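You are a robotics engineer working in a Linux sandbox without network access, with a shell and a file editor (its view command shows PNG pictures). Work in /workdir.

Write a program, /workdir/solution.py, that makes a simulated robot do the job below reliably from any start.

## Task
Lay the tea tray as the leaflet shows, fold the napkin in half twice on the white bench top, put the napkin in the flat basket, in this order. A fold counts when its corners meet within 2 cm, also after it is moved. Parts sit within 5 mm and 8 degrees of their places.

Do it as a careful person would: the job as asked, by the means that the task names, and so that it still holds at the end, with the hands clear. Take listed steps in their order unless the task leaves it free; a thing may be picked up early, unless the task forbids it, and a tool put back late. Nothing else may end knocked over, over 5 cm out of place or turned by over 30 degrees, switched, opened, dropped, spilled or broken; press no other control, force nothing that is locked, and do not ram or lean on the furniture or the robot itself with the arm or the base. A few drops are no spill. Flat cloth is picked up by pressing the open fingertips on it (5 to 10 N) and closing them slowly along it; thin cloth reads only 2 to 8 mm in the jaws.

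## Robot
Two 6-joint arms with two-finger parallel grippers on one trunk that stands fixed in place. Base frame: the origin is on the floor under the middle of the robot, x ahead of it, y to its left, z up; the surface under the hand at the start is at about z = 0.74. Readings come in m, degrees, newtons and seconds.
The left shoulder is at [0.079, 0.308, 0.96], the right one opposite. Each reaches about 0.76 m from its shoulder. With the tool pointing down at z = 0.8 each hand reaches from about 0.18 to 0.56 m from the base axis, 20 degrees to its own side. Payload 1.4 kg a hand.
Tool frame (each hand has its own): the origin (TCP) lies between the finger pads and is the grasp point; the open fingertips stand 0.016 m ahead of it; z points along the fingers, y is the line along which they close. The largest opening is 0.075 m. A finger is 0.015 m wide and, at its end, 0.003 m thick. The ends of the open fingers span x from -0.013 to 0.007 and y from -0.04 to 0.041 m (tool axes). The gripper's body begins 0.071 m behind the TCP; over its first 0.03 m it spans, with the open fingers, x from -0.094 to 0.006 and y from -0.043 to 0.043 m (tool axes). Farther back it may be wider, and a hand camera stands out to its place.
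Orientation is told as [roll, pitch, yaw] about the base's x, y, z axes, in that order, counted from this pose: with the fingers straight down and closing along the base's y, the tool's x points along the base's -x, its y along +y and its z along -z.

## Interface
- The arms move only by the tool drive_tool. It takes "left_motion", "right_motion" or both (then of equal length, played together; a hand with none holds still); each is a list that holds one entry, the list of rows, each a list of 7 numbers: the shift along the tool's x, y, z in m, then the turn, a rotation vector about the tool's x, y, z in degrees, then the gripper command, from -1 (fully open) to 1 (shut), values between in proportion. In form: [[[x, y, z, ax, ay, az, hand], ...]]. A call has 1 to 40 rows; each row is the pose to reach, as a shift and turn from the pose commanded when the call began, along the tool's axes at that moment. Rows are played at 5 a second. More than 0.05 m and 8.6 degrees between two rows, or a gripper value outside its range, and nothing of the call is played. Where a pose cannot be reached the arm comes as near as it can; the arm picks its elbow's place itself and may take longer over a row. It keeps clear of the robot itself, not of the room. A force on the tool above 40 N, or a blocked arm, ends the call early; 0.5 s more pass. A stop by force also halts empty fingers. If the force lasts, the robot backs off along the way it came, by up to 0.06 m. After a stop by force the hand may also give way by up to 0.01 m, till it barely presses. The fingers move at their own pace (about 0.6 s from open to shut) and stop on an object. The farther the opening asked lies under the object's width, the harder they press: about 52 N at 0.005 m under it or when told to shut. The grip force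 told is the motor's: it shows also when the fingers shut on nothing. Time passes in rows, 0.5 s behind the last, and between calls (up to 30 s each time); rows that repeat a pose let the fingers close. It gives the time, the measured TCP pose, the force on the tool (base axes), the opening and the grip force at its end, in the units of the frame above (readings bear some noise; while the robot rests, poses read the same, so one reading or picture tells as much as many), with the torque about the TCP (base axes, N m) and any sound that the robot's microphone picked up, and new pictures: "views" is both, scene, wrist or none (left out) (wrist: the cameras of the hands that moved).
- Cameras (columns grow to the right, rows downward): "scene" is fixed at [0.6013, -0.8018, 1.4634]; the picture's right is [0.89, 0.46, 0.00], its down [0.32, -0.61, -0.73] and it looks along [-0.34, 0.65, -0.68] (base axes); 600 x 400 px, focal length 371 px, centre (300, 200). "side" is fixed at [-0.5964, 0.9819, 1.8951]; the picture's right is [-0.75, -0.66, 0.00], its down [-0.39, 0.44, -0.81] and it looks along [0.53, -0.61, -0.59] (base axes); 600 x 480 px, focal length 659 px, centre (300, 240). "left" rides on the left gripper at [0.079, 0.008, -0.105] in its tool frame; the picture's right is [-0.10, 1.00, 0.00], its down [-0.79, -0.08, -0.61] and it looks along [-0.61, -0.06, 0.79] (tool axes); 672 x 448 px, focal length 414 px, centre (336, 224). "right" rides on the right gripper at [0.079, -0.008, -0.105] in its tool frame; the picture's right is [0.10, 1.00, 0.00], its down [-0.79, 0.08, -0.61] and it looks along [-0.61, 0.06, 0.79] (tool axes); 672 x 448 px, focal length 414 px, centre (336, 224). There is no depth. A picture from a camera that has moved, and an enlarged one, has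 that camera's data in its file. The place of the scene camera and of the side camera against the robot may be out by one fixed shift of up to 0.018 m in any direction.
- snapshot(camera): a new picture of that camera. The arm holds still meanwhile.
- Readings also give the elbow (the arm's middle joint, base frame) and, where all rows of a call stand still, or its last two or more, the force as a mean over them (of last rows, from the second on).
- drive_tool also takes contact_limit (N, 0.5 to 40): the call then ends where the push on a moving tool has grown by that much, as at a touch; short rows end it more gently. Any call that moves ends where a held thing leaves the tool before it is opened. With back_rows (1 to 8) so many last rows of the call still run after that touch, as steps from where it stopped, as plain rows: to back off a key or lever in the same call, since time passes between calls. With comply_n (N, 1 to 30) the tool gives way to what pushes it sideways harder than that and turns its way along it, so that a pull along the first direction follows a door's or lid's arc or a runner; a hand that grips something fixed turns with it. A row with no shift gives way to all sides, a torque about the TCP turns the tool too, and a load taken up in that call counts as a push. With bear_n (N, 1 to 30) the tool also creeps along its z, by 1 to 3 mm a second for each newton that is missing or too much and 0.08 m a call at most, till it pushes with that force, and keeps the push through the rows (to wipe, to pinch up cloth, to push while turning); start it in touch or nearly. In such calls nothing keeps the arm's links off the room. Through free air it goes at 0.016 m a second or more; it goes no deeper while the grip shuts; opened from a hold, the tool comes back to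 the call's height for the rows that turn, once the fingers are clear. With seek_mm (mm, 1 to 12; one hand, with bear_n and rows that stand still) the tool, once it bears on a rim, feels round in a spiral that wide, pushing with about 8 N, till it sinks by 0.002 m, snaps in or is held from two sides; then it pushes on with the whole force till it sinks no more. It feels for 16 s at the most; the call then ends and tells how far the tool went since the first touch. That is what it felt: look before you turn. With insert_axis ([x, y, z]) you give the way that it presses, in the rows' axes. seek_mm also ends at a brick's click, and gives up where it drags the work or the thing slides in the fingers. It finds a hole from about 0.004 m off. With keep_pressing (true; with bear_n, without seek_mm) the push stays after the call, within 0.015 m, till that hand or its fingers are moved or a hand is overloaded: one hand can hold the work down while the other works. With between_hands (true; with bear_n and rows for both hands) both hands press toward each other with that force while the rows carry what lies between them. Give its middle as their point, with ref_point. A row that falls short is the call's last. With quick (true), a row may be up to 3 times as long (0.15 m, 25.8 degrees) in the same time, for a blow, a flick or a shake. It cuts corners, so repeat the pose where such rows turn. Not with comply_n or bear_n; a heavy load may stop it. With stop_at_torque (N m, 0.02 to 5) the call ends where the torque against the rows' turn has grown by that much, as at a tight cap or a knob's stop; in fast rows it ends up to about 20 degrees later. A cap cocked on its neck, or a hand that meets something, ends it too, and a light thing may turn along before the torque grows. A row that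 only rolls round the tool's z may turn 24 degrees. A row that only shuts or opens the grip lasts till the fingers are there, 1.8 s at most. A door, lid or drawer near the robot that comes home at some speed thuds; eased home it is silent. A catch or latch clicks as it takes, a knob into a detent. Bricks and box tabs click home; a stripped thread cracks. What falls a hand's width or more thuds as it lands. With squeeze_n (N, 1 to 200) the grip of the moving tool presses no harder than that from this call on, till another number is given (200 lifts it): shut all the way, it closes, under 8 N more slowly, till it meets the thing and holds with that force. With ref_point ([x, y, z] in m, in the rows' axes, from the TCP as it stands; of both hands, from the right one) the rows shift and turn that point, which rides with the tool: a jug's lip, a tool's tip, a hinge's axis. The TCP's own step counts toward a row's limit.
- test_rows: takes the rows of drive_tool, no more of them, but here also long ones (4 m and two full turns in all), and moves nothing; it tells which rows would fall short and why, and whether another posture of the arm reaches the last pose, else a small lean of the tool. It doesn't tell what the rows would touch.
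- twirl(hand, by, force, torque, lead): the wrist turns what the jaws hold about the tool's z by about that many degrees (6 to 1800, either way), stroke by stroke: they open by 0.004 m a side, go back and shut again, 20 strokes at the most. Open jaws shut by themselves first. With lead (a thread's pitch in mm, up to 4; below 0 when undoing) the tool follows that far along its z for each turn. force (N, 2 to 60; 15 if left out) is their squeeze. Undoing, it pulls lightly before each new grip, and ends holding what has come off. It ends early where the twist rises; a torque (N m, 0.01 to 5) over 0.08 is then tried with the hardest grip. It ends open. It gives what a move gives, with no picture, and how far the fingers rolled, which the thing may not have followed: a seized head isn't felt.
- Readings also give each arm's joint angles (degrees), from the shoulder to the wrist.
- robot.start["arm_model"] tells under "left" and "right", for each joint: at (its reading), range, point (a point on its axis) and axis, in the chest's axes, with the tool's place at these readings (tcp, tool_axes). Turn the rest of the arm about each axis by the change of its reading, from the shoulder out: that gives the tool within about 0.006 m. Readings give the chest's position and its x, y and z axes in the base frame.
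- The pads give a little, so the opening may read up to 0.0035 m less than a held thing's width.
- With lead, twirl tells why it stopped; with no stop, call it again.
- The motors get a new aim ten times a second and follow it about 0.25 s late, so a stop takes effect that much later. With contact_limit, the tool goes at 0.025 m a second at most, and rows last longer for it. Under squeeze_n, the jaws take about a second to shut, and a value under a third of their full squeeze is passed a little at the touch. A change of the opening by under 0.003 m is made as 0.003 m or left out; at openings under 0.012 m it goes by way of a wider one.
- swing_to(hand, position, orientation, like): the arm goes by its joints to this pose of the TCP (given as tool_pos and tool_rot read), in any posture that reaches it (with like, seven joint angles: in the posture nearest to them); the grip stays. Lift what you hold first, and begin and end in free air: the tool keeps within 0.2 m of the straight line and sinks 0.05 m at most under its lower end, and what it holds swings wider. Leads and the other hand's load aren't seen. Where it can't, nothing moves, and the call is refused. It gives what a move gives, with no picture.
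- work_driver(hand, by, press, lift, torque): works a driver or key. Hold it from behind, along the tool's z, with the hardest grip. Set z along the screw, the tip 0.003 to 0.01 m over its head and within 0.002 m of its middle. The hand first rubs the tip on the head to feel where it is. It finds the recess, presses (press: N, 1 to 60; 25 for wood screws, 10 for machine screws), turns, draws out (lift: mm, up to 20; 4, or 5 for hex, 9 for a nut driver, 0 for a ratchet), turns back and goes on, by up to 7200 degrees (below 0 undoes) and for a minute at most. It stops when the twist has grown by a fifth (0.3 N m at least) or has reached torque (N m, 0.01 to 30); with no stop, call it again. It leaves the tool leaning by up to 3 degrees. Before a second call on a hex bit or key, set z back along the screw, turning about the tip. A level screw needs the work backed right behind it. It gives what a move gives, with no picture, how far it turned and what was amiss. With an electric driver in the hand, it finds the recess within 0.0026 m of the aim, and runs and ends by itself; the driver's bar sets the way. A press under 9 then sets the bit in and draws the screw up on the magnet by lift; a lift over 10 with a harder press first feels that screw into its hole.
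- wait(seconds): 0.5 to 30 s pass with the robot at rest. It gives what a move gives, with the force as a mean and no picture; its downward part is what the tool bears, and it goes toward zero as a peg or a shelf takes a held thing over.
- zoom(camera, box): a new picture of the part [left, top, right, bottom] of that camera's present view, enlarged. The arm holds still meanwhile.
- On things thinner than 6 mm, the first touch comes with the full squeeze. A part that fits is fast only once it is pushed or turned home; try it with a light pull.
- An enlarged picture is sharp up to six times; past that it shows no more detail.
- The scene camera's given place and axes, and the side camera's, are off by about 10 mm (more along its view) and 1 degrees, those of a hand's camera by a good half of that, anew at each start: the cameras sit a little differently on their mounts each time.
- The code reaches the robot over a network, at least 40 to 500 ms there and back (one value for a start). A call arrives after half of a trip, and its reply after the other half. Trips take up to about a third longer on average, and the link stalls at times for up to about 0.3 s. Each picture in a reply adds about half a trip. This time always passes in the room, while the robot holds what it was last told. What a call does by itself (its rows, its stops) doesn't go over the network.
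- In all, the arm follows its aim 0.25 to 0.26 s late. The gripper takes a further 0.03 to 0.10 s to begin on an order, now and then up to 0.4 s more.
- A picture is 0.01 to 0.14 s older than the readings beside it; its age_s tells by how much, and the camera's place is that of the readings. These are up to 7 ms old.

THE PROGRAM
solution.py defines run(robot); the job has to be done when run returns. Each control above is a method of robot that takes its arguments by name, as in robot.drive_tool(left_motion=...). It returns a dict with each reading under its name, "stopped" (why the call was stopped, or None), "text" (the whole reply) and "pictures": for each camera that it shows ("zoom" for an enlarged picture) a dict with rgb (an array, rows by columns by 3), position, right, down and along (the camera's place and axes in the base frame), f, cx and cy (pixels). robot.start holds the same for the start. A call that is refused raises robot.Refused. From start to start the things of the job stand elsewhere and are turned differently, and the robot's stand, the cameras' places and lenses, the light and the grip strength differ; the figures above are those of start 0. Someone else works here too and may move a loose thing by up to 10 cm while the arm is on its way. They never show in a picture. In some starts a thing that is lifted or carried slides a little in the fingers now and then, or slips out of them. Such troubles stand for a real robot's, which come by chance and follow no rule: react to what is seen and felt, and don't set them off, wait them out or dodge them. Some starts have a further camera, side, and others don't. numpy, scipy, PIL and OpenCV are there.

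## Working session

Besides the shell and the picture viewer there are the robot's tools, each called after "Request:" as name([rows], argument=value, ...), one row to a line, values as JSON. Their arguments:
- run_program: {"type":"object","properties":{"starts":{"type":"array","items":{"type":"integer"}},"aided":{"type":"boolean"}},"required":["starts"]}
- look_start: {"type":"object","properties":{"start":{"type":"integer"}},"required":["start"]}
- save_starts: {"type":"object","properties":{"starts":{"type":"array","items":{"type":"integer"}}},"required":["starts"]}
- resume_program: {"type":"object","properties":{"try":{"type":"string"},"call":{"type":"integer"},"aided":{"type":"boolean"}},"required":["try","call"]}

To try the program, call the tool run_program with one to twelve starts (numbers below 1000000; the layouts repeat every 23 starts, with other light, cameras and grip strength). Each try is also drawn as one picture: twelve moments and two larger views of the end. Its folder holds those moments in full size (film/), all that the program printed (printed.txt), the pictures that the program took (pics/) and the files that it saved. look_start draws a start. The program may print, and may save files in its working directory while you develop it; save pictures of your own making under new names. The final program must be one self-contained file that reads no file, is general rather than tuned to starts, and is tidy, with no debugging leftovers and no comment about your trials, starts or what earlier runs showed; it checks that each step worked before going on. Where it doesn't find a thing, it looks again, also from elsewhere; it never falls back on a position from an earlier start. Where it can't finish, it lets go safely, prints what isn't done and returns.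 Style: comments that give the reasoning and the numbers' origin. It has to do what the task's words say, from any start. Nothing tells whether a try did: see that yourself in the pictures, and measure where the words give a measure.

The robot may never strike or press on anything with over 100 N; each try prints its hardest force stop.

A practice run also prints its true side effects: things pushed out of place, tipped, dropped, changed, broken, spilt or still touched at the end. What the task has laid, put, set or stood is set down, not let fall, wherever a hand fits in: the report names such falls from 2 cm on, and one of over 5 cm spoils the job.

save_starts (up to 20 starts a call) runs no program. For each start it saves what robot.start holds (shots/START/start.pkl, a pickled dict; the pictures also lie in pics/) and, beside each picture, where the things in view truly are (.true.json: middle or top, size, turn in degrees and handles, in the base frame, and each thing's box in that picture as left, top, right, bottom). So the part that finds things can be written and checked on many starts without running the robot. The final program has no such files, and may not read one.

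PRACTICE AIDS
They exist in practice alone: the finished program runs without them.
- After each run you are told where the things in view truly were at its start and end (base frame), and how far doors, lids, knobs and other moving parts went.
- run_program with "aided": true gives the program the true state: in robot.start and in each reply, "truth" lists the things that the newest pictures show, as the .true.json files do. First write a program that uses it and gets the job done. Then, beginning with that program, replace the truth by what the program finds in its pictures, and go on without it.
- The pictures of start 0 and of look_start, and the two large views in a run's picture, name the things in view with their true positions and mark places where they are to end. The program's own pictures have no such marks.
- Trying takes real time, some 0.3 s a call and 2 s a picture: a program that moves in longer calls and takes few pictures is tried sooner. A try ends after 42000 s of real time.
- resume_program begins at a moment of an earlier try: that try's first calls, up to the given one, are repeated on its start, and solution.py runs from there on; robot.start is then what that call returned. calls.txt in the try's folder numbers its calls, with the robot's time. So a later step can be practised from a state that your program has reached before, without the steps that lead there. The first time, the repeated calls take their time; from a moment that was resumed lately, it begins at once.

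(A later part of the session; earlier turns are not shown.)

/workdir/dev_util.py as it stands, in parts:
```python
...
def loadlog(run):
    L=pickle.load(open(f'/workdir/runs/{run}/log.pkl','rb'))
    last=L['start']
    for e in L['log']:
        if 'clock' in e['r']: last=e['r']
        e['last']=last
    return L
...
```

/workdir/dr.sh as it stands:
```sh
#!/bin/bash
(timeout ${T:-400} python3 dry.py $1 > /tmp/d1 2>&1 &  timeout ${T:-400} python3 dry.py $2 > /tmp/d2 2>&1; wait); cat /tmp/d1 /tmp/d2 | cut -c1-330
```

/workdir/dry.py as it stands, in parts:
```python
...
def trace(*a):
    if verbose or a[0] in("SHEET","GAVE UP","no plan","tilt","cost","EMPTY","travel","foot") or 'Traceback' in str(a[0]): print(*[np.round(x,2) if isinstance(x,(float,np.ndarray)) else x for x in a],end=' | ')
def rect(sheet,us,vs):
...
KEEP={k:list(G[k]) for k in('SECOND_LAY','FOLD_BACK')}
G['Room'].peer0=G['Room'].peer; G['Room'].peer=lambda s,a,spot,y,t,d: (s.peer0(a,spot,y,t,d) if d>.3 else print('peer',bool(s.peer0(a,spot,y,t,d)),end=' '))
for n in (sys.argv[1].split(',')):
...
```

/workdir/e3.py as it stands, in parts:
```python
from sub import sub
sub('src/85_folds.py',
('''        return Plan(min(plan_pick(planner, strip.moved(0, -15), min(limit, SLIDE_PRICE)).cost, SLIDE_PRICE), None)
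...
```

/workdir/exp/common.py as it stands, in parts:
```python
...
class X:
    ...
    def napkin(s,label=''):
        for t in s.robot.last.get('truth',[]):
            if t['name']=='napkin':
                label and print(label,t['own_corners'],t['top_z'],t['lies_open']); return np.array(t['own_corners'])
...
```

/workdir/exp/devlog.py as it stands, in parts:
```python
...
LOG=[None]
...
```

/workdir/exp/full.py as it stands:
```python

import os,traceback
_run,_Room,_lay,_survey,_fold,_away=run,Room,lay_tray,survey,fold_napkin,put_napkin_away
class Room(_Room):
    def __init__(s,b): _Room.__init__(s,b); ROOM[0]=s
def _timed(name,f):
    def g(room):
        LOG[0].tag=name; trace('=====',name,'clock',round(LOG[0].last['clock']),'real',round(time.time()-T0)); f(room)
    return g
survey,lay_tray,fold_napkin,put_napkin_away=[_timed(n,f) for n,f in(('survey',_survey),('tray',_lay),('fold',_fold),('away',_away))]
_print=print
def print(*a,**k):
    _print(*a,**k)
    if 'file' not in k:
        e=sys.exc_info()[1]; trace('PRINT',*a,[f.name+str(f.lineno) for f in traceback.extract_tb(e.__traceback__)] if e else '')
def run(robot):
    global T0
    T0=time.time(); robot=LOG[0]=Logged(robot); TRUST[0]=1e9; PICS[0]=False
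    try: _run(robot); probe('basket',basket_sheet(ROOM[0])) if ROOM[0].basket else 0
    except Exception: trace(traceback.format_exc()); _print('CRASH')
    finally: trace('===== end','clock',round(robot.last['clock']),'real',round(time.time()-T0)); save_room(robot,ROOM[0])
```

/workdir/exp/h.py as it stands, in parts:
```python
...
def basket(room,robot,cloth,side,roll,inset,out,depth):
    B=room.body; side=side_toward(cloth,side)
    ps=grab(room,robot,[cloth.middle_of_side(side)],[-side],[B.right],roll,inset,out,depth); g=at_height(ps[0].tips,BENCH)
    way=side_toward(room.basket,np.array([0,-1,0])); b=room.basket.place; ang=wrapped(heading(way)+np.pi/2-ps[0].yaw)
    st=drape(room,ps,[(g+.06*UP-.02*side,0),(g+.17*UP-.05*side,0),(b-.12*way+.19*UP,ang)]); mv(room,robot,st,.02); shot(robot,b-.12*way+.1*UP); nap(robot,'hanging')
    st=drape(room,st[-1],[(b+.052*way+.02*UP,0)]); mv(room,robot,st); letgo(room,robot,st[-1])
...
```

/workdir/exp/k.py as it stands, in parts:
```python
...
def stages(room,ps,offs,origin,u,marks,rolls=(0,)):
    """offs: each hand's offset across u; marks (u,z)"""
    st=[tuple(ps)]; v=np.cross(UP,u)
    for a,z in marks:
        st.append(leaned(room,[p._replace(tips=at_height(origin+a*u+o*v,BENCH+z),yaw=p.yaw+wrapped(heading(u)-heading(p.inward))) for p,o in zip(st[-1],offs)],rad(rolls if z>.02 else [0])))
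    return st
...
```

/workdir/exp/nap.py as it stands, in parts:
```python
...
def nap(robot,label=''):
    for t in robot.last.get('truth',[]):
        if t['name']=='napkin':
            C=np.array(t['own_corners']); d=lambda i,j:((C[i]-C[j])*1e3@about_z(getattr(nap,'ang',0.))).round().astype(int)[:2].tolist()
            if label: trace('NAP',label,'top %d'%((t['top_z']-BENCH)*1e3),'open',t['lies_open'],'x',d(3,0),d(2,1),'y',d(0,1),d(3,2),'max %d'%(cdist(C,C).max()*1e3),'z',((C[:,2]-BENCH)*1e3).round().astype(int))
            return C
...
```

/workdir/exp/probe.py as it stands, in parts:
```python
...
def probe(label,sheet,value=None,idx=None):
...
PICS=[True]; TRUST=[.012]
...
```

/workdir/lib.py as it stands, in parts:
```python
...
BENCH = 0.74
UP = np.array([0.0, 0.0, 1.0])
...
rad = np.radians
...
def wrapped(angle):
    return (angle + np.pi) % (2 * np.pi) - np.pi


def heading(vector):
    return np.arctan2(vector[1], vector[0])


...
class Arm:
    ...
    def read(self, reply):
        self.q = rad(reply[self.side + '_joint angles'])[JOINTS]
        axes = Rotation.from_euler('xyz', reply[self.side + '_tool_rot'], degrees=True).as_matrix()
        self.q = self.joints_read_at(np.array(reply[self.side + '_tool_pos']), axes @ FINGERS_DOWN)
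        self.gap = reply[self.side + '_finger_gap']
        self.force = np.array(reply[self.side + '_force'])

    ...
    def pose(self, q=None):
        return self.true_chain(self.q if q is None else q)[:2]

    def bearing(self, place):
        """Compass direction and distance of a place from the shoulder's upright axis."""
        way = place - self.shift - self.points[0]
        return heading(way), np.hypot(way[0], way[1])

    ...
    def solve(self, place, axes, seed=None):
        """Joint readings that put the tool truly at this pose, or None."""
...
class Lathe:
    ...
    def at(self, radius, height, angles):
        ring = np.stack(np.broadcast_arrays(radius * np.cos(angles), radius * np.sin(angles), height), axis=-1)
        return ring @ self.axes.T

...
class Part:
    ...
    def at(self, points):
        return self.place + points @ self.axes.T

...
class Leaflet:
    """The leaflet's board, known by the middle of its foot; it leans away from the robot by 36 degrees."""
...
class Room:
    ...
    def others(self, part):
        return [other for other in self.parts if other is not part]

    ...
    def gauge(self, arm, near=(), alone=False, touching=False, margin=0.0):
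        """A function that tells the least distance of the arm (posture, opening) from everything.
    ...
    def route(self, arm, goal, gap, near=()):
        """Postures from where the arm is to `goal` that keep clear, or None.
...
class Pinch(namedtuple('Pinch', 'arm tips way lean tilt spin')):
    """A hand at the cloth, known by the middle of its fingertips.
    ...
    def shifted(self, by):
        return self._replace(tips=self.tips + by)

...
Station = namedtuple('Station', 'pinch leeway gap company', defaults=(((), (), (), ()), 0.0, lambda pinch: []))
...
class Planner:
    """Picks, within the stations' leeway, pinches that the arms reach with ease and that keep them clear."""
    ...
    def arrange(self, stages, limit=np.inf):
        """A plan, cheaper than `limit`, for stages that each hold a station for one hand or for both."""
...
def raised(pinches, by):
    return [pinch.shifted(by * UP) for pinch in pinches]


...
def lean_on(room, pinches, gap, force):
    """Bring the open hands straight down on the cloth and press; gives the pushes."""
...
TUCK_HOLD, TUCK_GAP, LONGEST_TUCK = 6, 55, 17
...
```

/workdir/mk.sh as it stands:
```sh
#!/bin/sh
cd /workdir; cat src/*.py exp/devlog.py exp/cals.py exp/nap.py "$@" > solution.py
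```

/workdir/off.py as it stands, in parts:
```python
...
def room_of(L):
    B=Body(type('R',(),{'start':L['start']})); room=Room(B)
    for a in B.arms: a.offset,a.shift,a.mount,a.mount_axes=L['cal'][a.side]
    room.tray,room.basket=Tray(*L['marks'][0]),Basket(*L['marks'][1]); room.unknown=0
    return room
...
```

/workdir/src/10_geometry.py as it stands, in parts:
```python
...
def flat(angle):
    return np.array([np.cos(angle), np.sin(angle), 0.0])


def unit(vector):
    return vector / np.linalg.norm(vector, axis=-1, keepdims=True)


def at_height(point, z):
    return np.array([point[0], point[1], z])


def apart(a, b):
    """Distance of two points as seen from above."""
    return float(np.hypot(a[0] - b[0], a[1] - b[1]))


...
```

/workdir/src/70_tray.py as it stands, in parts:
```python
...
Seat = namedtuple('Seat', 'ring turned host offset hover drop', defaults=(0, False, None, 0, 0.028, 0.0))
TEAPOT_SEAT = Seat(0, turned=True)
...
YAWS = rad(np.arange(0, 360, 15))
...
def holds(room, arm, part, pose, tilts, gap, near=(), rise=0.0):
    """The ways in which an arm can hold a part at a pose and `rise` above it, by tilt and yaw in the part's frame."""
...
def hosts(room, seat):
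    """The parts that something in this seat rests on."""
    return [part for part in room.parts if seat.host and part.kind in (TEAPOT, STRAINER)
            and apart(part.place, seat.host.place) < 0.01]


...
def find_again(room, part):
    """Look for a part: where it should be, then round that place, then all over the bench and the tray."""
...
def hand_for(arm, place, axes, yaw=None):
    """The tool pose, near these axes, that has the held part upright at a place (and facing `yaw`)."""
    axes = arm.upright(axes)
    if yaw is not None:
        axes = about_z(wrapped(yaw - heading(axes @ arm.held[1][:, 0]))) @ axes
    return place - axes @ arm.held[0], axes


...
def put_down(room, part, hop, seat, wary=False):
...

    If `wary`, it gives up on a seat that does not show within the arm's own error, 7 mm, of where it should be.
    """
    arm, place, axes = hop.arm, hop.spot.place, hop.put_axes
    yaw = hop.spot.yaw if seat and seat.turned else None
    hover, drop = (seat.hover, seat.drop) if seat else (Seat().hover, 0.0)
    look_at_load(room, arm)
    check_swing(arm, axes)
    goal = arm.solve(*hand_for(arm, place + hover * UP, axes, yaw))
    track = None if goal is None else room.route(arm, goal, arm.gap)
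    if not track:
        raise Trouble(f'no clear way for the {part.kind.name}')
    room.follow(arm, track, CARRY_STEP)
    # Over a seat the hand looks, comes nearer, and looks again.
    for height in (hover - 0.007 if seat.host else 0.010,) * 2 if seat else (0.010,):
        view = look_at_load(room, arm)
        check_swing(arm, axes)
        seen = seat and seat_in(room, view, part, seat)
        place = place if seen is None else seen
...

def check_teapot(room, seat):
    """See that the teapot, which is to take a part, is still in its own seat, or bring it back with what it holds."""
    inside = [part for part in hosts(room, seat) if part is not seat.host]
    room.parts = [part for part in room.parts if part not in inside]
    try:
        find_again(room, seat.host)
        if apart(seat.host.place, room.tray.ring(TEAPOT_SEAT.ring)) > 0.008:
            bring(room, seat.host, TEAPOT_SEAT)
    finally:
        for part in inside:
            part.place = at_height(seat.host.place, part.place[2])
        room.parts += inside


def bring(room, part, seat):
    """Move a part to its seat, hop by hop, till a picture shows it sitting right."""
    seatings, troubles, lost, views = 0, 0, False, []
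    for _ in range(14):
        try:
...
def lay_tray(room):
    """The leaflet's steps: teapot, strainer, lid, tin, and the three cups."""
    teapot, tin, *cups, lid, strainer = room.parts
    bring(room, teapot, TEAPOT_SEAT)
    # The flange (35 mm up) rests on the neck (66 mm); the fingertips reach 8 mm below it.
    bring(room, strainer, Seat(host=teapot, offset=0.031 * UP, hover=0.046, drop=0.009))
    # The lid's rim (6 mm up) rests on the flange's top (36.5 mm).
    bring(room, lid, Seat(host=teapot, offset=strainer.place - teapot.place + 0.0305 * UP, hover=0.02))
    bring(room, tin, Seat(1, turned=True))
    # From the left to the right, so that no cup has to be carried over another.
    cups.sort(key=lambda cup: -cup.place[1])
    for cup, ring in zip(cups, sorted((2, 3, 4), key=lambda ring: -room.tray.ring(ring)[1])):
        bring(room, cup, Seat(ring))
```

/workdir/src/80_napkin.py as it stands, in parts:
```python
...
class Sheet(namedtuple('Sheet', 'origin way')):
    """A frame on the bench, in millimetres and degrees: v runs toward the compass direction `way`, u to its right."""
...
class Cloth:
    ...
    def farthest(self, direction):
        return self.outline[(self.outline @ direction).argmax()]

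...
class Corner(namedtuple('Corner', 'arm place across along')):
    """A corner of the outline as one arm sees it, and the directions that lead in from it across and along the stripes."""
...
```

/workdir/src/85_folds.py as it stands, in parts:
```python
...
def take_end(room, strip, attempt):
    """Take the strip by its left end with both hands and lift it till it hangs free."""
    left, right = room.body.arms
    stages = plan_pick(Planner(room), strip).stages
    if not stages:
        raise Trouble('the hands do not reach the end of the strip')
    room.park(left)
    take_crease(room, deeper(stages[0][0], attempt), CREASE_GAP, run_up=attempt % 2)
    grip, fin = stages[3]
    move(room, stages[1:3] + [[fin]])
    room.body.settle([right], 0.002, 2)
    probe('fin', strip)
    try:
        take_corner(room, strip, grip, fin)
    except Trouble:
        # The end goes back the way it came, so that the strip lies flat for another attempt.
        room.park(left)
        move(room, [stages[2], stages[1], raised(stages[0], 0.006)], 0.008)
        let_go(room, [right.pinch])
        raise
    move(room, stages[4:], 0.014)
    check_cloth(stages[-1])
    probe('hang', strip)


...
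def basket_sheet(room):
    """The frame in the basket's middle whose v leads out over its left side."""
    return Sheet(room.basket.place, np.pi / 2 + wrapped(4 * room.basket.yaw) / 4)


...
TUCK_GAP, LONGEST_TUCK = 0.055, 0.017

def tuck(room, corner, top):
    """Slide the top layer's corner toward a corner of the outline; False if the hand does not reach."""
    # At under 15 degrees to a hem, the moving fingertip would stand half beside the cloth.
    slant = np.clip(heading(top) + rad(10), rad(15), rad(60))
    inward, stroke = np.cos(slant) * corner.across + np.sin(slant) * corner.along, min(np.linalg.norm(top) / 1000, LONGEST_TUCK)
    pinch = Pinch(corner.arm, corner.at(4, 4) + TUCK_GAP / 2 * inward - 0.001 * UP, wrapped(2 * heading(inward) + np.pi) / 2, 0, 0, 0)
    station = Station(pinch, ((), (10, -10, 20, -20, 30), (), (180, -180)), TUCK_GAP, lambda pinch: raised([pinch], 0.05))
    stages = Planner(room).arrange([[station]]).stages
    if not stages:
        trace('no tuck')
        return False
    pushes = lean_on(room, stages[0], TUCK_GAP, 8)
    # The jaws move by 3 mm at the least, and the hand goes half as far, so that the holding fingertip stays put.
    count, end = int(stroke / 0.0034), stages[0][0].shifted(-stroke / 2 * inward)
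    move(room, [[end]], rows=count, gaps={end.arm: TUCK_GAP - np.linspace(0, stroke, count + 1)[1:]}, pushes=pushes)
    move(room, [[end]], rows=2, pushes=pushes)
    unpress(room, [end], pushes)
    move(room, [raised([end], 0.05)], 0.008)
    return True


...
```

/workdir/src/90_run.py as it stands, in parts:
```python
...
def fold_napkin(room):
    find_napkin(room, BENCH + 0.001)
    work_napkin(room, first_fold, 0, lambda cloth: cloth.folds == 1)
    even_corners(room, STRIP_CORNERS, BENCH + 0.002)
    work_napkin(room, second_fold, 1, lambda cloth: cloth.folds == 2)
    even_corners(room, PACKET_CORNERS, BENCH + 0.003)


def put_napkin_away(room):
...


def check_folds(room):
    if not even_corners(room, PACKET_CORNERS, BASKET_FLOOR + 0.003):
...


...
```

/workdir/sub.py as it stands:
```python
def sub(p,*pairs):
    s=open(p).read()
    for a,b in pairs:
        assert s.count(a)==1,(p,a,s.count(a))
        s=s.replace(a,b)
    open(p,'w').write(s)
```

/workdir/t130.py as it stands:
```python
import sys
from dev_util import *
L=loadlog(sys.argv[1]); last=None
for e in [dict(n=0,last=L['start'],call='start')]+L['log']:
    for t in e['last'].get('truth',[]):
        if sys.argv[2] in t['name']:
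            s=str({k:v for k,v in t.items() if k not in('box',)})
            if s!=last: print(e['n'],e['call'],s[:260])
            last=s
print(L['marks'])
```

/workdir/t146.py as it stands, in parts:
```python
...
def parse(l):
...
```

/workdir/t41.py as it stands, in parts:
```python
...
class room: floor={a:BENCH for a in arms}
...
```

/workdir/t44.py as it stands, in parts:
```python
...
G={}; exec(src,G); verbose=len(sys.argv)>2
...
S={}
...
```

```bash
cd /workdir && python3 t130.py 047_start256 "clay teapot" | cut -c1-140 | tail -8; python3 t130.py 047_start256 "tray" 2>/dev/null | grep -i "tray'" | cut -c1-140 | uniq -f2 | tail -5; sed -n 63,162p runs/047_start256/trace.txt | cut -c1-150 | grep -v "load\|look" | head -60; tail -22 runs/047_start256/trace.txt | cut -c1-250
```

```text
103 drive_tool {'name': 'clay teapot', 'centre': [0.363, 0.349, 0.787], 'size': [0.134, 0.119, 0.066], 'yaw': 2.0, 'tilt': 1, 'foot_top_z': 
104 drive_tool {'name': 'clay teapot', 'centre': [0.364, 0.351, 0.783], 'size': [0.134, 0.119, 0.066], 'yaw': 2.0, 'tilt': 0, 'foot_top_z': 
105 drive_tool {'name': 'clay teapot', 'centre': [0.363, 0.351, 0.781], 'size': [0.134, 0.119, 0.066], 'yaw': 3.0, 'tilt': 0, 'foot_top_z': 
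106 drive_tool {'name': 'clay teapot', 'centre': [0.363, 0.35, 0.781], 'size': [0.134, 0.119, 0.066], 'yaw': 2.0, 'tilt': 0, 'foot_top_z': [
108 drive_tool {'name': 'clay teapot', 'centre': [0.363, 0.35, 0.781], 'size': [0.134, 0.119, 0.066], 'yaw': 2.0, 'tilt': 0, 'foot_top_z': [
162 drive_tool {'name': 'clay teapot', 'centre': [0.364, 0.35, 0.781], 'size': [0.134, 0.119, 0.066], 'yaw': 3.0, 'tilt': 0, 'foot_top_z': [
301 drive_tool {'name': 'clay teapot', 'centre': [0.36, 0.347, 0.781], 'size': [0.134, 0.119, 0.066], 'yaw': 11.0, 'tilt': 0, 'foot_top_z': 
[(np.float64(0.3087424582991267), np.float64(0.2866408290040266), np.float64(4.776378716775409)), (np.float64(0.34670951707827374), np.float
0 start {'name': 'tea tray', 'centre': [0.308, 0.285, 0.748], 'size': [0.24, 0.2, 0.016], 'yaw': -87.0, 'tilt': 0, 'foot_top_z': [0.74, 0.75
219 HOP tin left True 0.8 [0.363,0.215,0.748] [(-32, 0), (-72, 0)]
228 grip tin 0.0438 [-1.3,0.6,-2.7]
233 ring [-2.4,-8.8,-1.8] 
236 ring [-3.,-8.9,-1.2] 
239 PRINT Trying again: the place of the tin is not where it was. ['bring1937', 'put_down1778']
247 before [0.7,0.5,8.2]
249 down [-0.3,0.6,3.7] [5.4,0.1,4.4]
256 LANDMARK Tray [4.6,-1.8,0.9] -0.1
258 HOP tin left True 0.8 [0.363,0.215,0.748] [(-47, 0), (-87, 0)]
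269 grip tin 0.044 [-2.6,0.6,-2.5]
274 ring [-4.1,-9.1,-1.6] 
277 ring [-4.,-8.3,0.1] 
280 before [-0.2,0.2,10.]
284 down [0.1,0.5,2.9] [1.8,-1.6,4.6]
287 ring [-3.9,-8.8,1.] 
287 CHECK tin 0.9 [-1.,-1.2,-0.4] 0.0 0.4
287 HOP cup left True 0.8 [0.246,0.358,0.748] [(60, 0), (60, 0)]
297 grip cup 0.0528 [0.9,1.2,0.2]
302 ring [2.5,6.6,-1.7] 
305 ring [2.5,6.7,-3.6] 
308 PRINT Trying again: the place of the cup is not where it was. ['bring1937', 'put_down1778']
316 before [1.5,0.4,9.2]
320 down [1.5,0.3,5.] [1.6,0.3,4.5]
327 LANDMARK Tray [4.7,-1.2,0.6] -0.2
329 HOP cup left True 0.8 [0.246,0.358,0.748] [(75, 0), (75, 0)]
340 grip cup 0.0536 [-1.,0.7,-2.5]
345 ring [1.5,7.9,-2.5] 
350 ring [0.9,7.9,-3.9] 
352 before [-0.5,-0.3,10.3]
356 down [1.1,-1.3,5.4] [-0.8,2.1,13.4]
359 ring [1.1,10.4,-7.] bare
359 CHECK cup 0.79 [1.,1.3,1.1] 0.0 0.0
359 HOP cup right False 2.2 [0.38,0.05,0.74] [(14, 24), (44, 24)]
370 grip cup 0.0536 [-2.2,-0.1,-2.]
379 before [-0.4,-0.5,9.]
382 down [-0.2,0.7,0.3] [0.3,0.6,0.5]
384 HOP cup left True 0.6 [0.251,0.283,0.748] [(-31, 0), (-31, 0)]
396 grip cup 0.0532 [1.5,0.7,0.7]
401 ring [2.4,-2.9,-0.3] 
406 ring [2.4,-3.3,-0.5] 
410 before [2.3,-0.4,10.3]
414 down [0.7,-0.1,2.7] [-1.9,1.2,12.]
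417 ring [2.9,-5.1,-1.7] 
417 CHECK cup 0.8 [2.6,-0.,1.7] 0.0 0.0
417 HOP cup right False 3.4 [0.29,-0.04,0.74] [(-15, 40), (60, 40)]
429 grip cup 0.0534 [-0.2,1.7,-1.4]
436 before [-0.5,-0.,10.2]
440 down [1.8,0.6,1.7] [-2.,-3.3,1.6]
442 HOP cup left True 0.6 [0.256,0.208,0.748] [(-46, 0), (-31, 0)]
454 grip cup 0.0528 [2.,-2.8,-1.3]
459 ring [0.7,-5.1,0.9] 
464 ring [0.3,-6.1,-1.7] 
468 before [1.8,-1.2,10.4]
472 down [1.4,-0.1,4.6] [-1.5,-0.7,8.1]
475 ring [0.9,-7.,0.4] 
475 CHECK cup 0.82 [2.7,-1.1,-0.1] 0.0 0.0
585 unmoved 428 0.005 [-1.,0.,0.] 0.003
595 slow 2.4
599 gripped [11,3,-1] [0,2,-1] [-11,4,-1] [0,-9,2] at [15,154,2] MAX 21 74.8 2.4 
601 entry [2,-12,-1] [4,1,-1] [4,11,-1] [-10,1,2] at [161,205,2] MAX 23 74.8 2.4 
603 in [0,-16,-1] [3,1,-1] [4,13,-1] [-7,1,2] at [81,30,6] MAX 29 74.8 2.2 
609 CLOTH [0.15,0.166] [0.354,-0.391,0.74] 6 1.0
619 LANDMARK unseen
619 packet [15,1,-1] [-2,3,0] [-13,3,-1] [0,-7,2] at [17,155,6] MAX 28 74.8 74.8 156
619 PRINT Trying again: the hands do not reach the folded napkin. ['work_napkin2828', 'stow2805']
625 CLOTH [0.165,0.161] [0.361,-0.391,0.74] 7 1.0
635 LANDMARK unseen
635 packet [15,1,-1] [-2,3,0] [-13,3,-1] [0,-7,2] at [16,156,6] MAX 28 74.8 74.8 154
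635 PRINT Trying again: the hands do not reach the folded napkin. ['work_napkin2828', 'stow2805']
641 CLOTH [0.165,0.161] [0.36,-0.39,0.74] 7 1.0
651 LANDMARK unseen
651 packet [15,1,-1] [-2,3,0] [-13,3,-1] [0,-7,2] at [16,155,6] MAX 28 74.8 74.8 154
651 PRINT Trying again: the hands do not reach the folded napkin. ['work_napkin2828', 'stow2805']
657 CLOTH [0.164,0.161] [0.36,-0.39,0.74] 7 1.0
657 PRINT Giving up: four attempts did not do it. ['run2856', 'g2965', 'put_napkin_away2847', 'work_napkin2836']
657 PRINT Not done: putting the napkin in the basket. 
662 basket [-1,-15,-1] [3,2,0] [5,13,-1] [-6,1,2] at [85,32,6] MAX 28 74.8 74.8 
662 ===== end clock 1195 real 4414
```

```bash
cd /workdir && python3 - <<'E'
from sub import sub
sub('src/70_tray.py',
("""    goal = arm.solve(*hand_for(arm, place + hover * UP, axes, yaw))
    track = None if goal is None else room.route(arm, goal, arm.gap)
""","""    # Till it has seen a ring the arm may be 8 mm off, so it first makes for the side that has the most room.
    sides = [0] + [0.008 * flat(way) for way in YAWS[::3] if seat and not seat.host]
    goals = [arm.solve(*hand_for(arm, place + side + hover * UP, axes, yaw)) for side in sides]
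    goal = max((goal for goal in goals if goal is not None), key=partial(room.gauge(arm), gap=arm.gap), default=None)
    track = None if goal is None else room.route(arm, goal, arm.gap)
"""),
('''def check_teapot(room, seat):
    """See that the teapot, which is to take a part, is still in its own seat, or bring it back with what it holds."""
    inside = [part for part in hosts(room, seat) if part is not seat.host]
    room.parts = [part for part in room.parts if part not in inside]
    try:
        find_again(room, seat.host)
        if apart(seat.host.place, room.tray.ring(TEAPOT_SEAT.ring)) > 0.008:
            bring(room, seat.host, TEAPOT_SEAT)
    finally:
        for part in inside:
            part.place = at_height(seat.host.place, part.place[2])
        room.parts += inside


def bring(room, part, seat):
    """Move a part to its seat, hop by hop, till a picture shows it sitting right."""
    seatings, troubles, lost, views = 0, 0, False, []
''','''def check_teapot(room, teapot):
    """See that the teapot is still in its seat, or bring it back with what it holds."""
    inside = [part for part in room.others(teapot) if apart(part.place, teapot.place) < 0.01]
    room.parts = [part for part in room.parts if part not in inside]
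    try:
        bring(room, teapot, TEAPOT_SEAT, 2)
    finally:
        for part in inside:
            part.place = at_height(teapot.place, part.place[2])
        room.parts += inside


def bring(room, part, seat, seatings=0):
    """Move a part to its seat, hop by hop, till a picture shows it sitting right; less is asked after more seatings."""
    troubles, lost, views = 0, False, []
'''),
("                    check_teapot(room, seat)","                    check_teapot(room, seat.host)"),
("""    bring(room, tin, Seat(1, turned=True))
    # From the left to the right, so that no cup has to be carried over another.
    cups.sort(key=lambda cup: -cup.place[1])
    for cup, ring in zip(cups, sorted((2, 3, 4), key=lambda ring: -room.tray.ring(ring)[1])):
        bring(room, cup, Seat(ring))
""","""    # The cups go from the left to the right, so that none has to be carried over another.
    cups.sort(key=lambda cup: -cup.place[1])
    rings = sorted((2, 3, 4), key=lambda ring: -room.tray.ring(ring)[1])
    rest = [(tin, Seat(1, turned=True)), *zip(cups, map(Seat, rings))]
    for part, seat in rest:
        bring(room, part, seat)
    # A later part may have nudged an earlier one.
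    trace('FINAL')
    check_teapot(room, teapot)
    for part, seat in rest[:-1]:
        bring(room, part, seat, 2)
"""))
s=open('dry.py').read()
import re
s=re.sub(r"G\['open_corner'\]=.*\n","""def vc(room,signs,level):
    a,b=-signs[0]*room.napkin.u,-signs[1]*room.napkin.v; P=room.cloth.farthest(-a-b); next(G['looks_at'](room,P+.025*(a+b),(0,-35,35),-10,.3))
    arm=min(room.body.arms,key=lambda arm:arm.bearing(P+.025*(a+b))[1]); k=(signs,round(level,4)); S[k]=S.get(k,0)+1
    return G['Corner'](arm,at_height(P,level),a,b),np.array([17.,3.])*(S[k]==1)
G['view_corner']=vc
""",s).replace('"no plan",','"no plan","no tuck",')
open('dry.py','w').write(s)
E
cat > exp/zk.py <<'E'
@guarded
def run(robot,room,n):
    PICS[0]=False; TRUST[0]=1e9
    room.napkin=Sheet(at_height(nap(robot).mean(0),BENCH),0.)
    globals()['was_moved']=lambda room,thing:False
    LOG[0].tag='fold'; fold_napkin(room); LOG[0].tag='away'; put_napkin_away(room); LOG[0].tag='even'
    try: check_folds(room)
    finally: probe('basket',Sheet(room.basket.place,basket_sheet(room).way-np.pi/2))
E
./mk.sh exp/probe.py exp/zk.py; grep -n "Grip(" src/45_parts.py; T=500 ./dr.sh 230,232,245 247,250,212 | grep -v CLASH
```

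```text
20:    [(0.0265, 0.0657, False)]), CLAY, Grip(0.063, 0.0125, 0.058, 35))
23:    [((-0.09, 0.012), (-0.15, -0.024))], Grip(0.036, 0.008, 0.058, 15))
28:    CLAY, Grip(0.024, 0.009, 0.015, 20))
31:    [((0.28, 0.6), (0.16, 0.32)), ((-0.35, -0.05), (-0.6, -0.16))], Grip(0.056, 0.004, 0.045, 20))
35:    [((-0.3, -0.055), (0.02, 0.22))], Grip(0.047, 0.0, 0.055, 20))
230 SHEET [ 0.3  -0.03  0.74] 8 27.3 | peer True peer True peer True Traceback (most recent call last):
  File "<string>", line 3070, in run
  File "<string>", line 3085, in run
  File "<string>", line 2954, in fold_napkin
  File "<string>", line 2912, in even_corners
  File "/workdir/dry.py", line 22, in vc
    a,b=-signs[0]*room.napkin.u,-signs[1]*room.napkin.v; P=room.cloth.farthest(-a-b); next(G['looks_at'](room,P+.025*(a+b),(0,-35,35),-10,.3))
                                                                                      ~~~~^^^^^^^^^^^^^^^^^^^^^^^^^^^^^^^^^^^^^^^^^^^^^^^^^^^^
StopIteration
 | CRASH
 rows 304 apart 0.042 16s
232 SHEET [0.3  0.12 0.74] 24 15.6 | peer True peer True peer True Traceback (most recent call last):
  File "<string>", line 3070, in run
  File "<string>", line 3085, in run
  File "<string>", line 2954, in fold_napkin
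  File "<string>", line 2912, in even_corners
  File "/workdir/dry.py", line 22, in vc
    a,b=-signs[0]*room.napkin.u,-signs[1]*room.napkin.v; P=room.cloth.farthest(-a-b); next(G['looks_at'](room,P+.025*(a+b),(0,-35,35),-10,.3))
                                                                                      ~~~~^^^^^^^^^^^^^^^^^^^^^^^^^^^^^^^^^^^^^^^^^^^^^^^^^^^^
StopIteration
 | CRASH
 rows 338 apart 0.015 19s
245 SHEET [0.36 0.05 0.74] 24 51.4 | peer True peer True peer True Traceback (most recent call last):
  File "<string>", line 3070, in run
  File "<string>", line 3085, in run
  File "<string>", line 2954, in fold_napkin
  File "<string>", line 2912, in even_corners
  File "/workdir/dry.py", line 22, in vc
    a,b=-signs[0]*room.napkin.u,-signs[1]*room.napkin.v; P=room.cloth.farthest(-a-b); next(G['looks_at'](room,P+.025*(a+b),(0,-35,35),-10,.3))
                                                                                      ~~~~^^^^^^^^^^^^^^^^^^^^^^^^^^^^^^^^^^^^^^^^^^^^^^^^^^^^
StopIteration
 | CRASH
 rows 310 apart 0.012 13s
247 SHEET [ 0.3  -0.04  0.74] 8 20.8 | peer True peer True peer True Traceback (most recent call last):
  File "<string>", line 3070, in run
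  File "<string>", line 3085, in run
  File "<string>", line 2954, in fold_napkin
  File "<string>", line 2912, in even_corners
  File "/workdir/dry.py", line 22, in vc
    a,b=-signs[0]*room.napkin.u,-signs[1]*room.napkin.v; P=room.cloth.farthest(-a-b); next(G['looks_at'](room,P+.025*(a+b),(0,-35,35),-10,.3))
                                                                                      ~~~~^^^^^^^^^^^^^^^^^^^^^^^^^^^^^^^^^^^^^^^^^^^^^^^^^^^^
StopIteration
 | CRASH
 rows 308 apart 0.041 14s
250 SHEET [ 0.3  -0.04  0.74] 16 23.6 | peer True peer True peer True Traceback (most recent call last):
  File "<string>", line 3070, in run
  File "<string>", line 3085, in run
  File "<string>", line 2954, in fold_napkin
  File "<string>", line 2912, in even_corners
  File "/workdir/dry.py", line 22, in vc
    a,b=-signs[0]*room.napkin.u,-signs[1]*room.napkin.v; P=room.cloth.farthest(-a-b); next(G['looks_at'](room,P+.025*(a+b),(0,-35,35),-10,.3))
                                                                                      ~~~~^^^^^^^^^^^^^^^^^^^^^^^^^^^^^^^^^^^^^^^^^^^^^^^^^^^^
StopIteration
 | CRASH
 rows 304 apart 0.046 14s
212 SHEET [0.28 0.06 0.74] 16 14.9 | peer True peer True peer True Traceback (most recent call last):
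  File "<string>", line 3070, in run
  File "<string>", line 3085, in run
  File "<string>", line 2954, in fold_napkin
  File "<string>", line 2912, in even_corners
  File "/workdir/dry.py", line 22, in vc
    a,b=-signs[0]*room.napkin.u,-signs[1]*room.napkin.v; P=room.cloth.farthest(-a-b); next(G['looks_at'](room,P+.025*(a+b),(0,-35,35),-10,.3))
                                                                                      ~~~~^^^^^^^^^^^^^^^^^^^^^^^^^^^^^^^^^^^^^^^^^^^^^^^^^^^^
StopIteration
 | CRASH
 rows 306 apart 0.012 11s
```

```bash
cd /workdir && python3 - <<'E'
s=open('dry.py').read()
s=s.replace("next(G['looks_at'](room,P+.025*(a+b),(0,-35,35),-10,.3))","list(G['looks_at'](room,P+.025*(a+b),(0,),-10,.3))").replace("print('peer',bool(s.peer0(a,spot,y,t,d)),end=' ')","print('peer'+a.side[0],bool(s.peer0(a,spot,y,t,d)) and round(np.degrees(np.arccos(-unit(spot-a.pose(a.goal)[0]-a.pose(a.goal)[1]@a.mount)[2]))),end=' ')")
open('dry.py','w').write(s)
E
T=500 ./dr.sh 230,232,245 247,250,212 | grep -v CLASH
```

```text
peerr 17 peerr 17 peerr 25 peerr 25 peerr 17 peerr 9 no tuck | peerr 17 peerr 17 peerr 9  rows 1300 apart 0.007 39s
peerl 17 peerl 17 peerl 25 peerl 25 peerl 17 peerr 17 peerr 17 peerr 17 peerr 17 peerr 17  rows 1440 apart 0.009 38s
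245 SHEET [0.36 0.05 0.74] 24 51.4 | peerr 43 peerr 43 peerl 33 peerl 33 peerr 43 SHEET [0.34 0.07 0.74] 32 9.6 | peerl 17 peerl 17 peerl 25 peerl 25 peerl 17 peerr 17 peerr 17 peerr 17 peerr 17 peerr 17  rows 1423 apart 0.012 40s
247 SHEET [ 0.3  -0.04  0.74] 8 20.8 | peerr 17 peerr 17 peerr 25 peerr 25 peerr 17 SHEET [ 0.32 -0.13  0.74] 32 19.7 | peerr 17 peerr 17 peerr 17 peerr 17 peerr 17 peerr 17 peerr 17 peerr 17 peerr 17 peerr 17  rows 1376 apart 0.012 40s
250 SHEET [ 0.3  -0.04  0.74] 16 23.6 | peerr 25 peerr 25 peerr 25 peerr 25 peerr 25 SHEET [ 0.32 -0.11  0.74] 24 20.9 | peerr 17 peerr 17 peerr 25 peerr 25 peerr 17 peerr 17 peerr 17 peerr 17 peerr 17 peerr 17  rows 1365 apart 0.014 41s
212 SHEET [0.28 0.06 0.74] 16 14.9 | peerr 25 peerr 25 peerl 17 peerl 17 peerr 25 SHEET [ 0.32 -0.04  0.74] 32 8.5 | peerr 17 peerr 17 peerl 25 peerl 25 peerr 17 peerr 17 peerr 17 peerr 17 peerr 17 peerr 17  rows 1467 apart 0.012 31s
```

```bash
cd /workdir && cat src/*.py > lib.py && cat > t154.py <<'E'
from off import *
import sys
seen=set()
for d in sorted(glob.glob('runs/0[345]*_start*'))[::-1]:
    n=int(d.split('start')[1])
    if n%23 in seen: continue
    try: L=loadlog(d[5:]); room=room_of(L)
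    except Exception as e: continue
    seen.add(n%23); room.leaflet=Leaflet([1.63,0,BENCH],0.,1.)
    s=Sheet(room.basket.place,basket_sheet(room).way-np.pi/2); out=[]
    for sg,P in(((-1,-1),(-80,-80)),((-1,-1),(-85,-88)),((-1,1),(-70,75))):
      for top in (np.array([25.,0]),np.array([15.,10])):
        c=Corner(room.body.right,s.at(*P,7),-sg[0]*s.u,-sg[1]*s.v)
        slant = np.clip(heading(top) + rad(10), rad(15), rad(60)); inward=np.cos(slant) * c.across + np.sin(slant) * c.along
        pinch = Pinch(c.arm, c.at(4, 4) + TUCK_GAP / 2 * inward - 0.001 * UP, wrapped(2 * heading(inward) + np.pi) / 2, 0, 0, 0)
        st=Station(pinch, eval(sys.argv[1]), TUCK_GAP, lambda pinch: raised([pinch], 0.05))
        p=Planner(room).arrange([[st]])
        out.append('%.1f'%p.cost+(str(np.degrees(np.array(p.stages[0][0][2:])-pinch[2:]).round().astype(int).tolist()).replace(' ','') if p.stages else ''))
    print(n%23,room.basket.place[:2].round(2),round(np.degrees(s.way)),*out)
E
python3 t154.py "((), (10, -10, 20, -20, 30), (), (180, -180))"
```

```text
20 [ 0.32 -0.44] -1 3.7[0,-10,0,0] 3.8[0,10,0,0] 4.5[0,-10,0,0] inf 3.5[0,10,0,0] 2.6[0,0,0,0]
17 [ 0.36 -0.46] -1 1.4[0,0,0,0] 3.8[0,10,0,0] 2.8[0,0,0,0] inf 3.5[0,10,0,0] 2.6[0,0,0,0]
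15 [ 0.35 -0.22] 6 1.4[0,0,0,0] 3.8[0,10,0,0] 2.8[0,0,0,0] inf 3.5[0,10,0,0] 2.6[0,0,0,0]
12 [ 0.29 -0.39] 6 inf inf inf inf 3.5[0,10,0,0] 2.6[0,0,0,0]
9 [ 0.3  -0.44] -2 3.7[0,-10,0,0] 4.0[0,10,0,0] 4.5[0,-10,0,0] inf 3.5[0,10,0,0] 2.6[0,0,0,0]
5 [ 0.35 -0.35] -11 1.4[0,0,0,0] 3.8[0,10,0,0] 2.8[0,0,0,0] inf 3.5[0,10,0,0] 2.6[0,0,0,0]
2 [ 0.35 -0.27] -9 1.4[0,0,0,0] 3.8[0,10,0,0] 2.8[0,0,0,0] inf 3.5[0,10,0,0] 2.6[0,0,0,0]
0 [ 0.28 -0.45] -1 3.7[0,-10,0,0] inf 4.5[0,-10,0,0] inf 3.5[0,10,0,0] 2.6[0,0,0,0]
4 [ 0.28 -0.39] -1 inf inf inf inf 3.5[0,10,0,0] 2.6[0,0,0,0]
3 [ 0.34 -0.37] 13 1.4[0,0,0,0] 3.8[0,10,0,0] 2.8[0,0,0,0] inf 3.5[0,10,0,0] 2.6[0,0,0,0]
10 [ 0.28 -0.3 ] 4 3.7[0,-10,0,0] inf 4.5[0,-10,0,0] inf 3.5[0,10,0,0] 2.6[0,0,0,0]
8 [ 0.3  -0.32] -2 3.7[0,-10,0,0] inf 4.5[0,-10,0,0] inf 3.5[0,10,0,0] 2.6[0,0,0,0]
1 [ 0.33 -0.38] -3 1.4[0,0,0,0] 3.8[0,10,0,0] 2.8[0,0,0,0] inf 3.5[0,10,0,0] 2.6[0,0,0,0]
22 [ 0.29 -0.4 ] 6 3.7[0,-10,0,0] inf 4.5[0,-10,0,0] inf 3.5[0,10,0,0] 2.6[0,0,0,0]
21 [ 0.36 -0.32] -2 1.4[0,0,0,0] 3.8[0,10,0,0] 2.8[0,0,0,0] inf 3.5[0,10,0,0] 2.6[0,0,0,0]
18 [ 0.38 -0.42] -7 1.4[0,0,0,0] 3.8[0,10,0,0] 2.8[0,0,0,0] inf 3.5[0,10,0,0] 2.6[0,0,0,0]
6 [ 0.36 -0.2 ] -12 1.4[0,0,0,0] 3.8[0,10,0,0] 2.8[0,0,0,0] inf 3.5[0,10,0,0] 2.6[0,0,0,0]
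14 [ 0.33 -0.33] 8 3.7[0,-10,0,0] 3.8[0,10,0,0] 4.5[0,-10,0,0] inf 3.5[0,10,0,0] 2.6[0,0,0,0]
19 [ 0.34 -0.33] 6 1.4[0,0,0,0] 3.8[0,10,0,0] 2.8[0,0,0,0] inf 3.5[0,10,0,0] 2.6[0,0,0,0]
16 [ 0.28 -0.36] -1 3.7[0,-10,0,0] inf 4.5[0,-10,0,0] inf 3.5[0,10,0,0] 2.6[0,0,0,0]
11 [ 0.28 -0.29] 0 inf inf inf inf 3.5[0,10,0,0] 2.6[0,0,0,0]
```

```bash
cd /workdir && python3 - <<'E'
from sub import sub
s=open('src/85_folds.py').read()
a=s.index('def tuck(room'); b=s.index("    if not stages:\n        trace('no tuck')")
s=s[:a]+'''def plan_tuck(room, corner, slant):
    """The pinch for a tuck at this slant to the hem, or None; it is as near to the corner as walls and trunk allow."""
    inward = np.cos(slant) * corner.across + np.sin(slant) * corner.along
    # To stand wholly on cloth, the moving fingertip must be 18 mm in.
    for along in max(4, 18 - 1000 * TUCK_GAP * np.sin(slant)) + np.array([0, 12, 24, 36]):
        pinch = Pinch(corner.arm, corner.at(4, along) + TUCK_GAP / 2 * inward - 0.001 * UP, wrapped(2 * heading(inward) + np.pi) / 2, 0, 0, 0)
        station = Station(pinch, ((), (10, -10, 20, -20, 30), (), (180, -180)), TUCK_GAP, lambda pinch: raised([pinch], 0.05))
        stages = Planner(room).arrange([[station]], 3 + along / 8).stages
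        if stages:
            trace('tuck', round(np.degrees(slant)), round(along), round(np.degrees(stages[0][0].lean)))
            return stages[0][0], inward
    return None, inward


def tuck(room, corner, top):
    """Slide the top layer's corner toward a corner of the outline; False if the hand does not reach."""
    # The far hem bows in between its corners, so the stripe's end tells too little of what is short along it.
    pinch, inward = plan_tuck(room, corner, np.clip(heading(top) + rad(10), 0, rad(60)))
'''+s[b:]
open('src/85_folds.py','w').write(s)
sub('src/85_folds.py',("""    if not stages:
        trace('no tuck')
        return False
    pushes = lean_on(room, stages[0], TUCK_GAP, 8)
""","""    if not pinch:
        trace('no tuck')
        return False
    pushes, stroke = lean_on(room, [pinch], TUCK_GAP, 8), min(np.linalg.norm(top) / 1000, LONGEST_TUCK)
"""),("int(stroke / 0.0034), stages[0][0].shifted(","int(stroke / 0.0034), pinch.shifted("),
("    # The far hem bows in between its corners, so the stripe's end tells too little of what is short along it.\n","    # The stripe's end tells about 3 mm too little of what is short along it.\n"))
s=open('t154.py').read()
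a=s.index('        slant = np'); b=s.index('    print(n%23')
s=s[:a]+"        lib.trace=lambda *a:out.append(str(a[1:]).replace(' ','')); p,_=plan_tuck(room,c,np.clip(heading(top) + rad(10), 0, rad(60))); out+=[] if p else ['NONE']\n"+s[b:]
open('t154.py','w').write(s)
E
cat src/*.py > lib.py; python3 t154.py
```

```text
20 [ 0.32 -0.44] -1 (10,8,-10) (44,16,10) (10,20,0) (44,16,10) (10,8,0) (44,4,0)
17 [ 0.36 -0.46] -1 (10,8,0) (44,16,10) (10,8,0) (44,16,10) (10,8,0) (44,4,0)
15 [ 0.35 -0.22] 6 (10,8,0) (44,16,10) (10,8,0) (44,16,10) (10,8,0) (44,4,0)
12 [ 0.29 -0.39] 6 (10,20,-10) (44,16,10) (10,32,-10) (44,28,10) (10,8,0) (44,4,0)
9 [ 0.3  -0.44] -2 (10,8,-10) (44,16,10) (10,20,-10) (44,16,10) (10,8,0) (44,4,0)
5 [ 0.35 -0.35] -11 (10,8,0) (44,16,10) (10,8,0) (44,16,10) (10,8,0) (44,4,0)
2 [ 0.35 -0.27] -9 (10,8,0) (44,16,10) (10,8,0) (44,16,10) (10,8,0) (44,4,0)
0 [ 0.28 -0.45] -1 (10,8,-10) (44,28,10) (10,20,-10) (44,40,10) (10,8,0) (44,4,0)
4 [ 0.28 -0.39] -1 (10,20,-10) (44,28,10) (10,32,-10) (44,40,10) (10,8,0) (44,4,0)
3 [ 0.34 -0.37] 13 (10,8,0) (44,16,10) (10,8,0) (44,16,10) (10,8,0) (44,4,0)
10 [ 0.28 -0.3 ] 4 (10,8,-10) (44,28,10) (10,20,-10) (44,28,10) (10,8,0) (44,4,0)
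8 [ 0.3  -0.32] -2 (10,8,-10) (44,16,10) (10,20,-10) (44,16,10) (10,8,0) (44,4,0)
1 [ 0.33 -0.38] -3 (10,8,0) (44,16,10) (10,8,0) (44,16,10) (10,8,0) (44,4,0)
22 [ 0.29 -0.4 ] 6 (10,8,-10) (44,16,10) (10,20,-10) (44,28,10) (10,8,0) (44,4,0)
21 [ 0.36 -0.32] -2 (10,8,0) (44,16,10) (10,8,0) (44,16,10) (10,8,0) (44,4,0)
18 [ 0.38 -0.42] -7 (10,8,0) (44,16,10) (10,8,0) (44,16,10) (10,8,0) (44,4,0)
6 [ 0.36 -0.2 ] -12 (10,8,0) (44,16,10) (10,8,0) (44,16,10) (10,8,0) (44,4,0)
14 [ 0.33 -0.33] 8 (10,8,-10) (44,16,10) (10,20,-10) (44,16,10) (10,8,0) (44,4,0)
19 [ 0.34 -0.33] 6 (10,8,0) (44,16,10) (10,8,0) (44,16,10) (10,8,0) (44,4,0)
16 [ 0.28 -0.36] -1 (10,8,-10) (44,28,10) (10,20,-10) (44,40,10) (10,8,0) (44,4,0)
11 [ 0.28 -0.29] 0 (10,32,-10) (44,40,10) (10,44,-10) NONE (10,8,0) (44,4,0)
```

```bash
cd /workdir && sed -i 's/^_run,_Room,_lay,_survey,_fold,_away=run,Room,lay_tray,survey,fold_napkin,put_napkin_away/_run,_Room,_lay,_survey,_fold,_away,_even=run,Room,lay_tray,survey,fold_napkin,put_napkin_away,check_folds/; s/^survey,lay_tray,fold_napkin,put_napkin_away=/survey,lay_tray,fold_napkin,put_napkin_away,check_folds=/; s/(.away.,_away))\]/("away",_away),("even",_even))]/' exp/full.py && ./mk.sh exp/probe.py exp/zk.py && T=300 ./dr.sh 230 232 | grep -v CLASH; ./mk.sh exp/probe.py exp/full.py && python3 chk.py solution.py; python3 -c "
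import ast;ast.parse(open('solution.py').read())"; grep -n "_even" solution.py; cp -r src old/src_051
```

```text
peerr 17 peerr 17 peerr 25 peerr 25 peerr 17 peerr 9 peerr 9 peerr 17 peerr 17 peerr 9  rows 1378 apart 0.007 35s
peerl 17 peerl 17 peerl 25 peerl 25 peerl 17 peerr 17 peerr 17 peerr 17 peerr 17 peerr 17  rows 1440 apart 0.009 39s
unused param play gaps
unused param play pushes
unused param settle within
unused param filled step
unused param paced arm
unused param paced step
unused param paced sweep
unused local paced marks
unused param finger_pixels shape
unused param rough_change seen
unused param rough_change leeway
unused local within_tints shares
unused param agreed_parts low
unused param agreed_parts high
unused param agreed_parts others
unused local search board
unused local rim_points t
unused param others part
unused param best_hop turned
unused local best_hop puts
unused param free_spots arm
unused local free_spots spot
unused local plan_hop tilts
unused local plan_hop goal
unused param hosts seat
unused local way_down tool_place
unused param lambda pinch
unused local choose before
unused param raised by
unused param pinch_shut gap
unused local plan_slide station
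unused local second_fold expected
unused local plan_stow way_in
undefined ['T0']
unused ['PROBE', '_timed', 'devs', 'guarded', 'io']
unused methods ['extra']
3092:_run,_Room,_lay,_survey,_fold,_away,_even=run,Room,lay_tray,survey,fold_napkin,put_napkin_away,check_folds
3099:survey,lay_tray,fold_napkin,put_napkin_away,check_folds=[_timed(n,f) for n,f in(('survey',_survey),('tray',_lay),('fold',_fold),("away",_away),("even",_even))]
```

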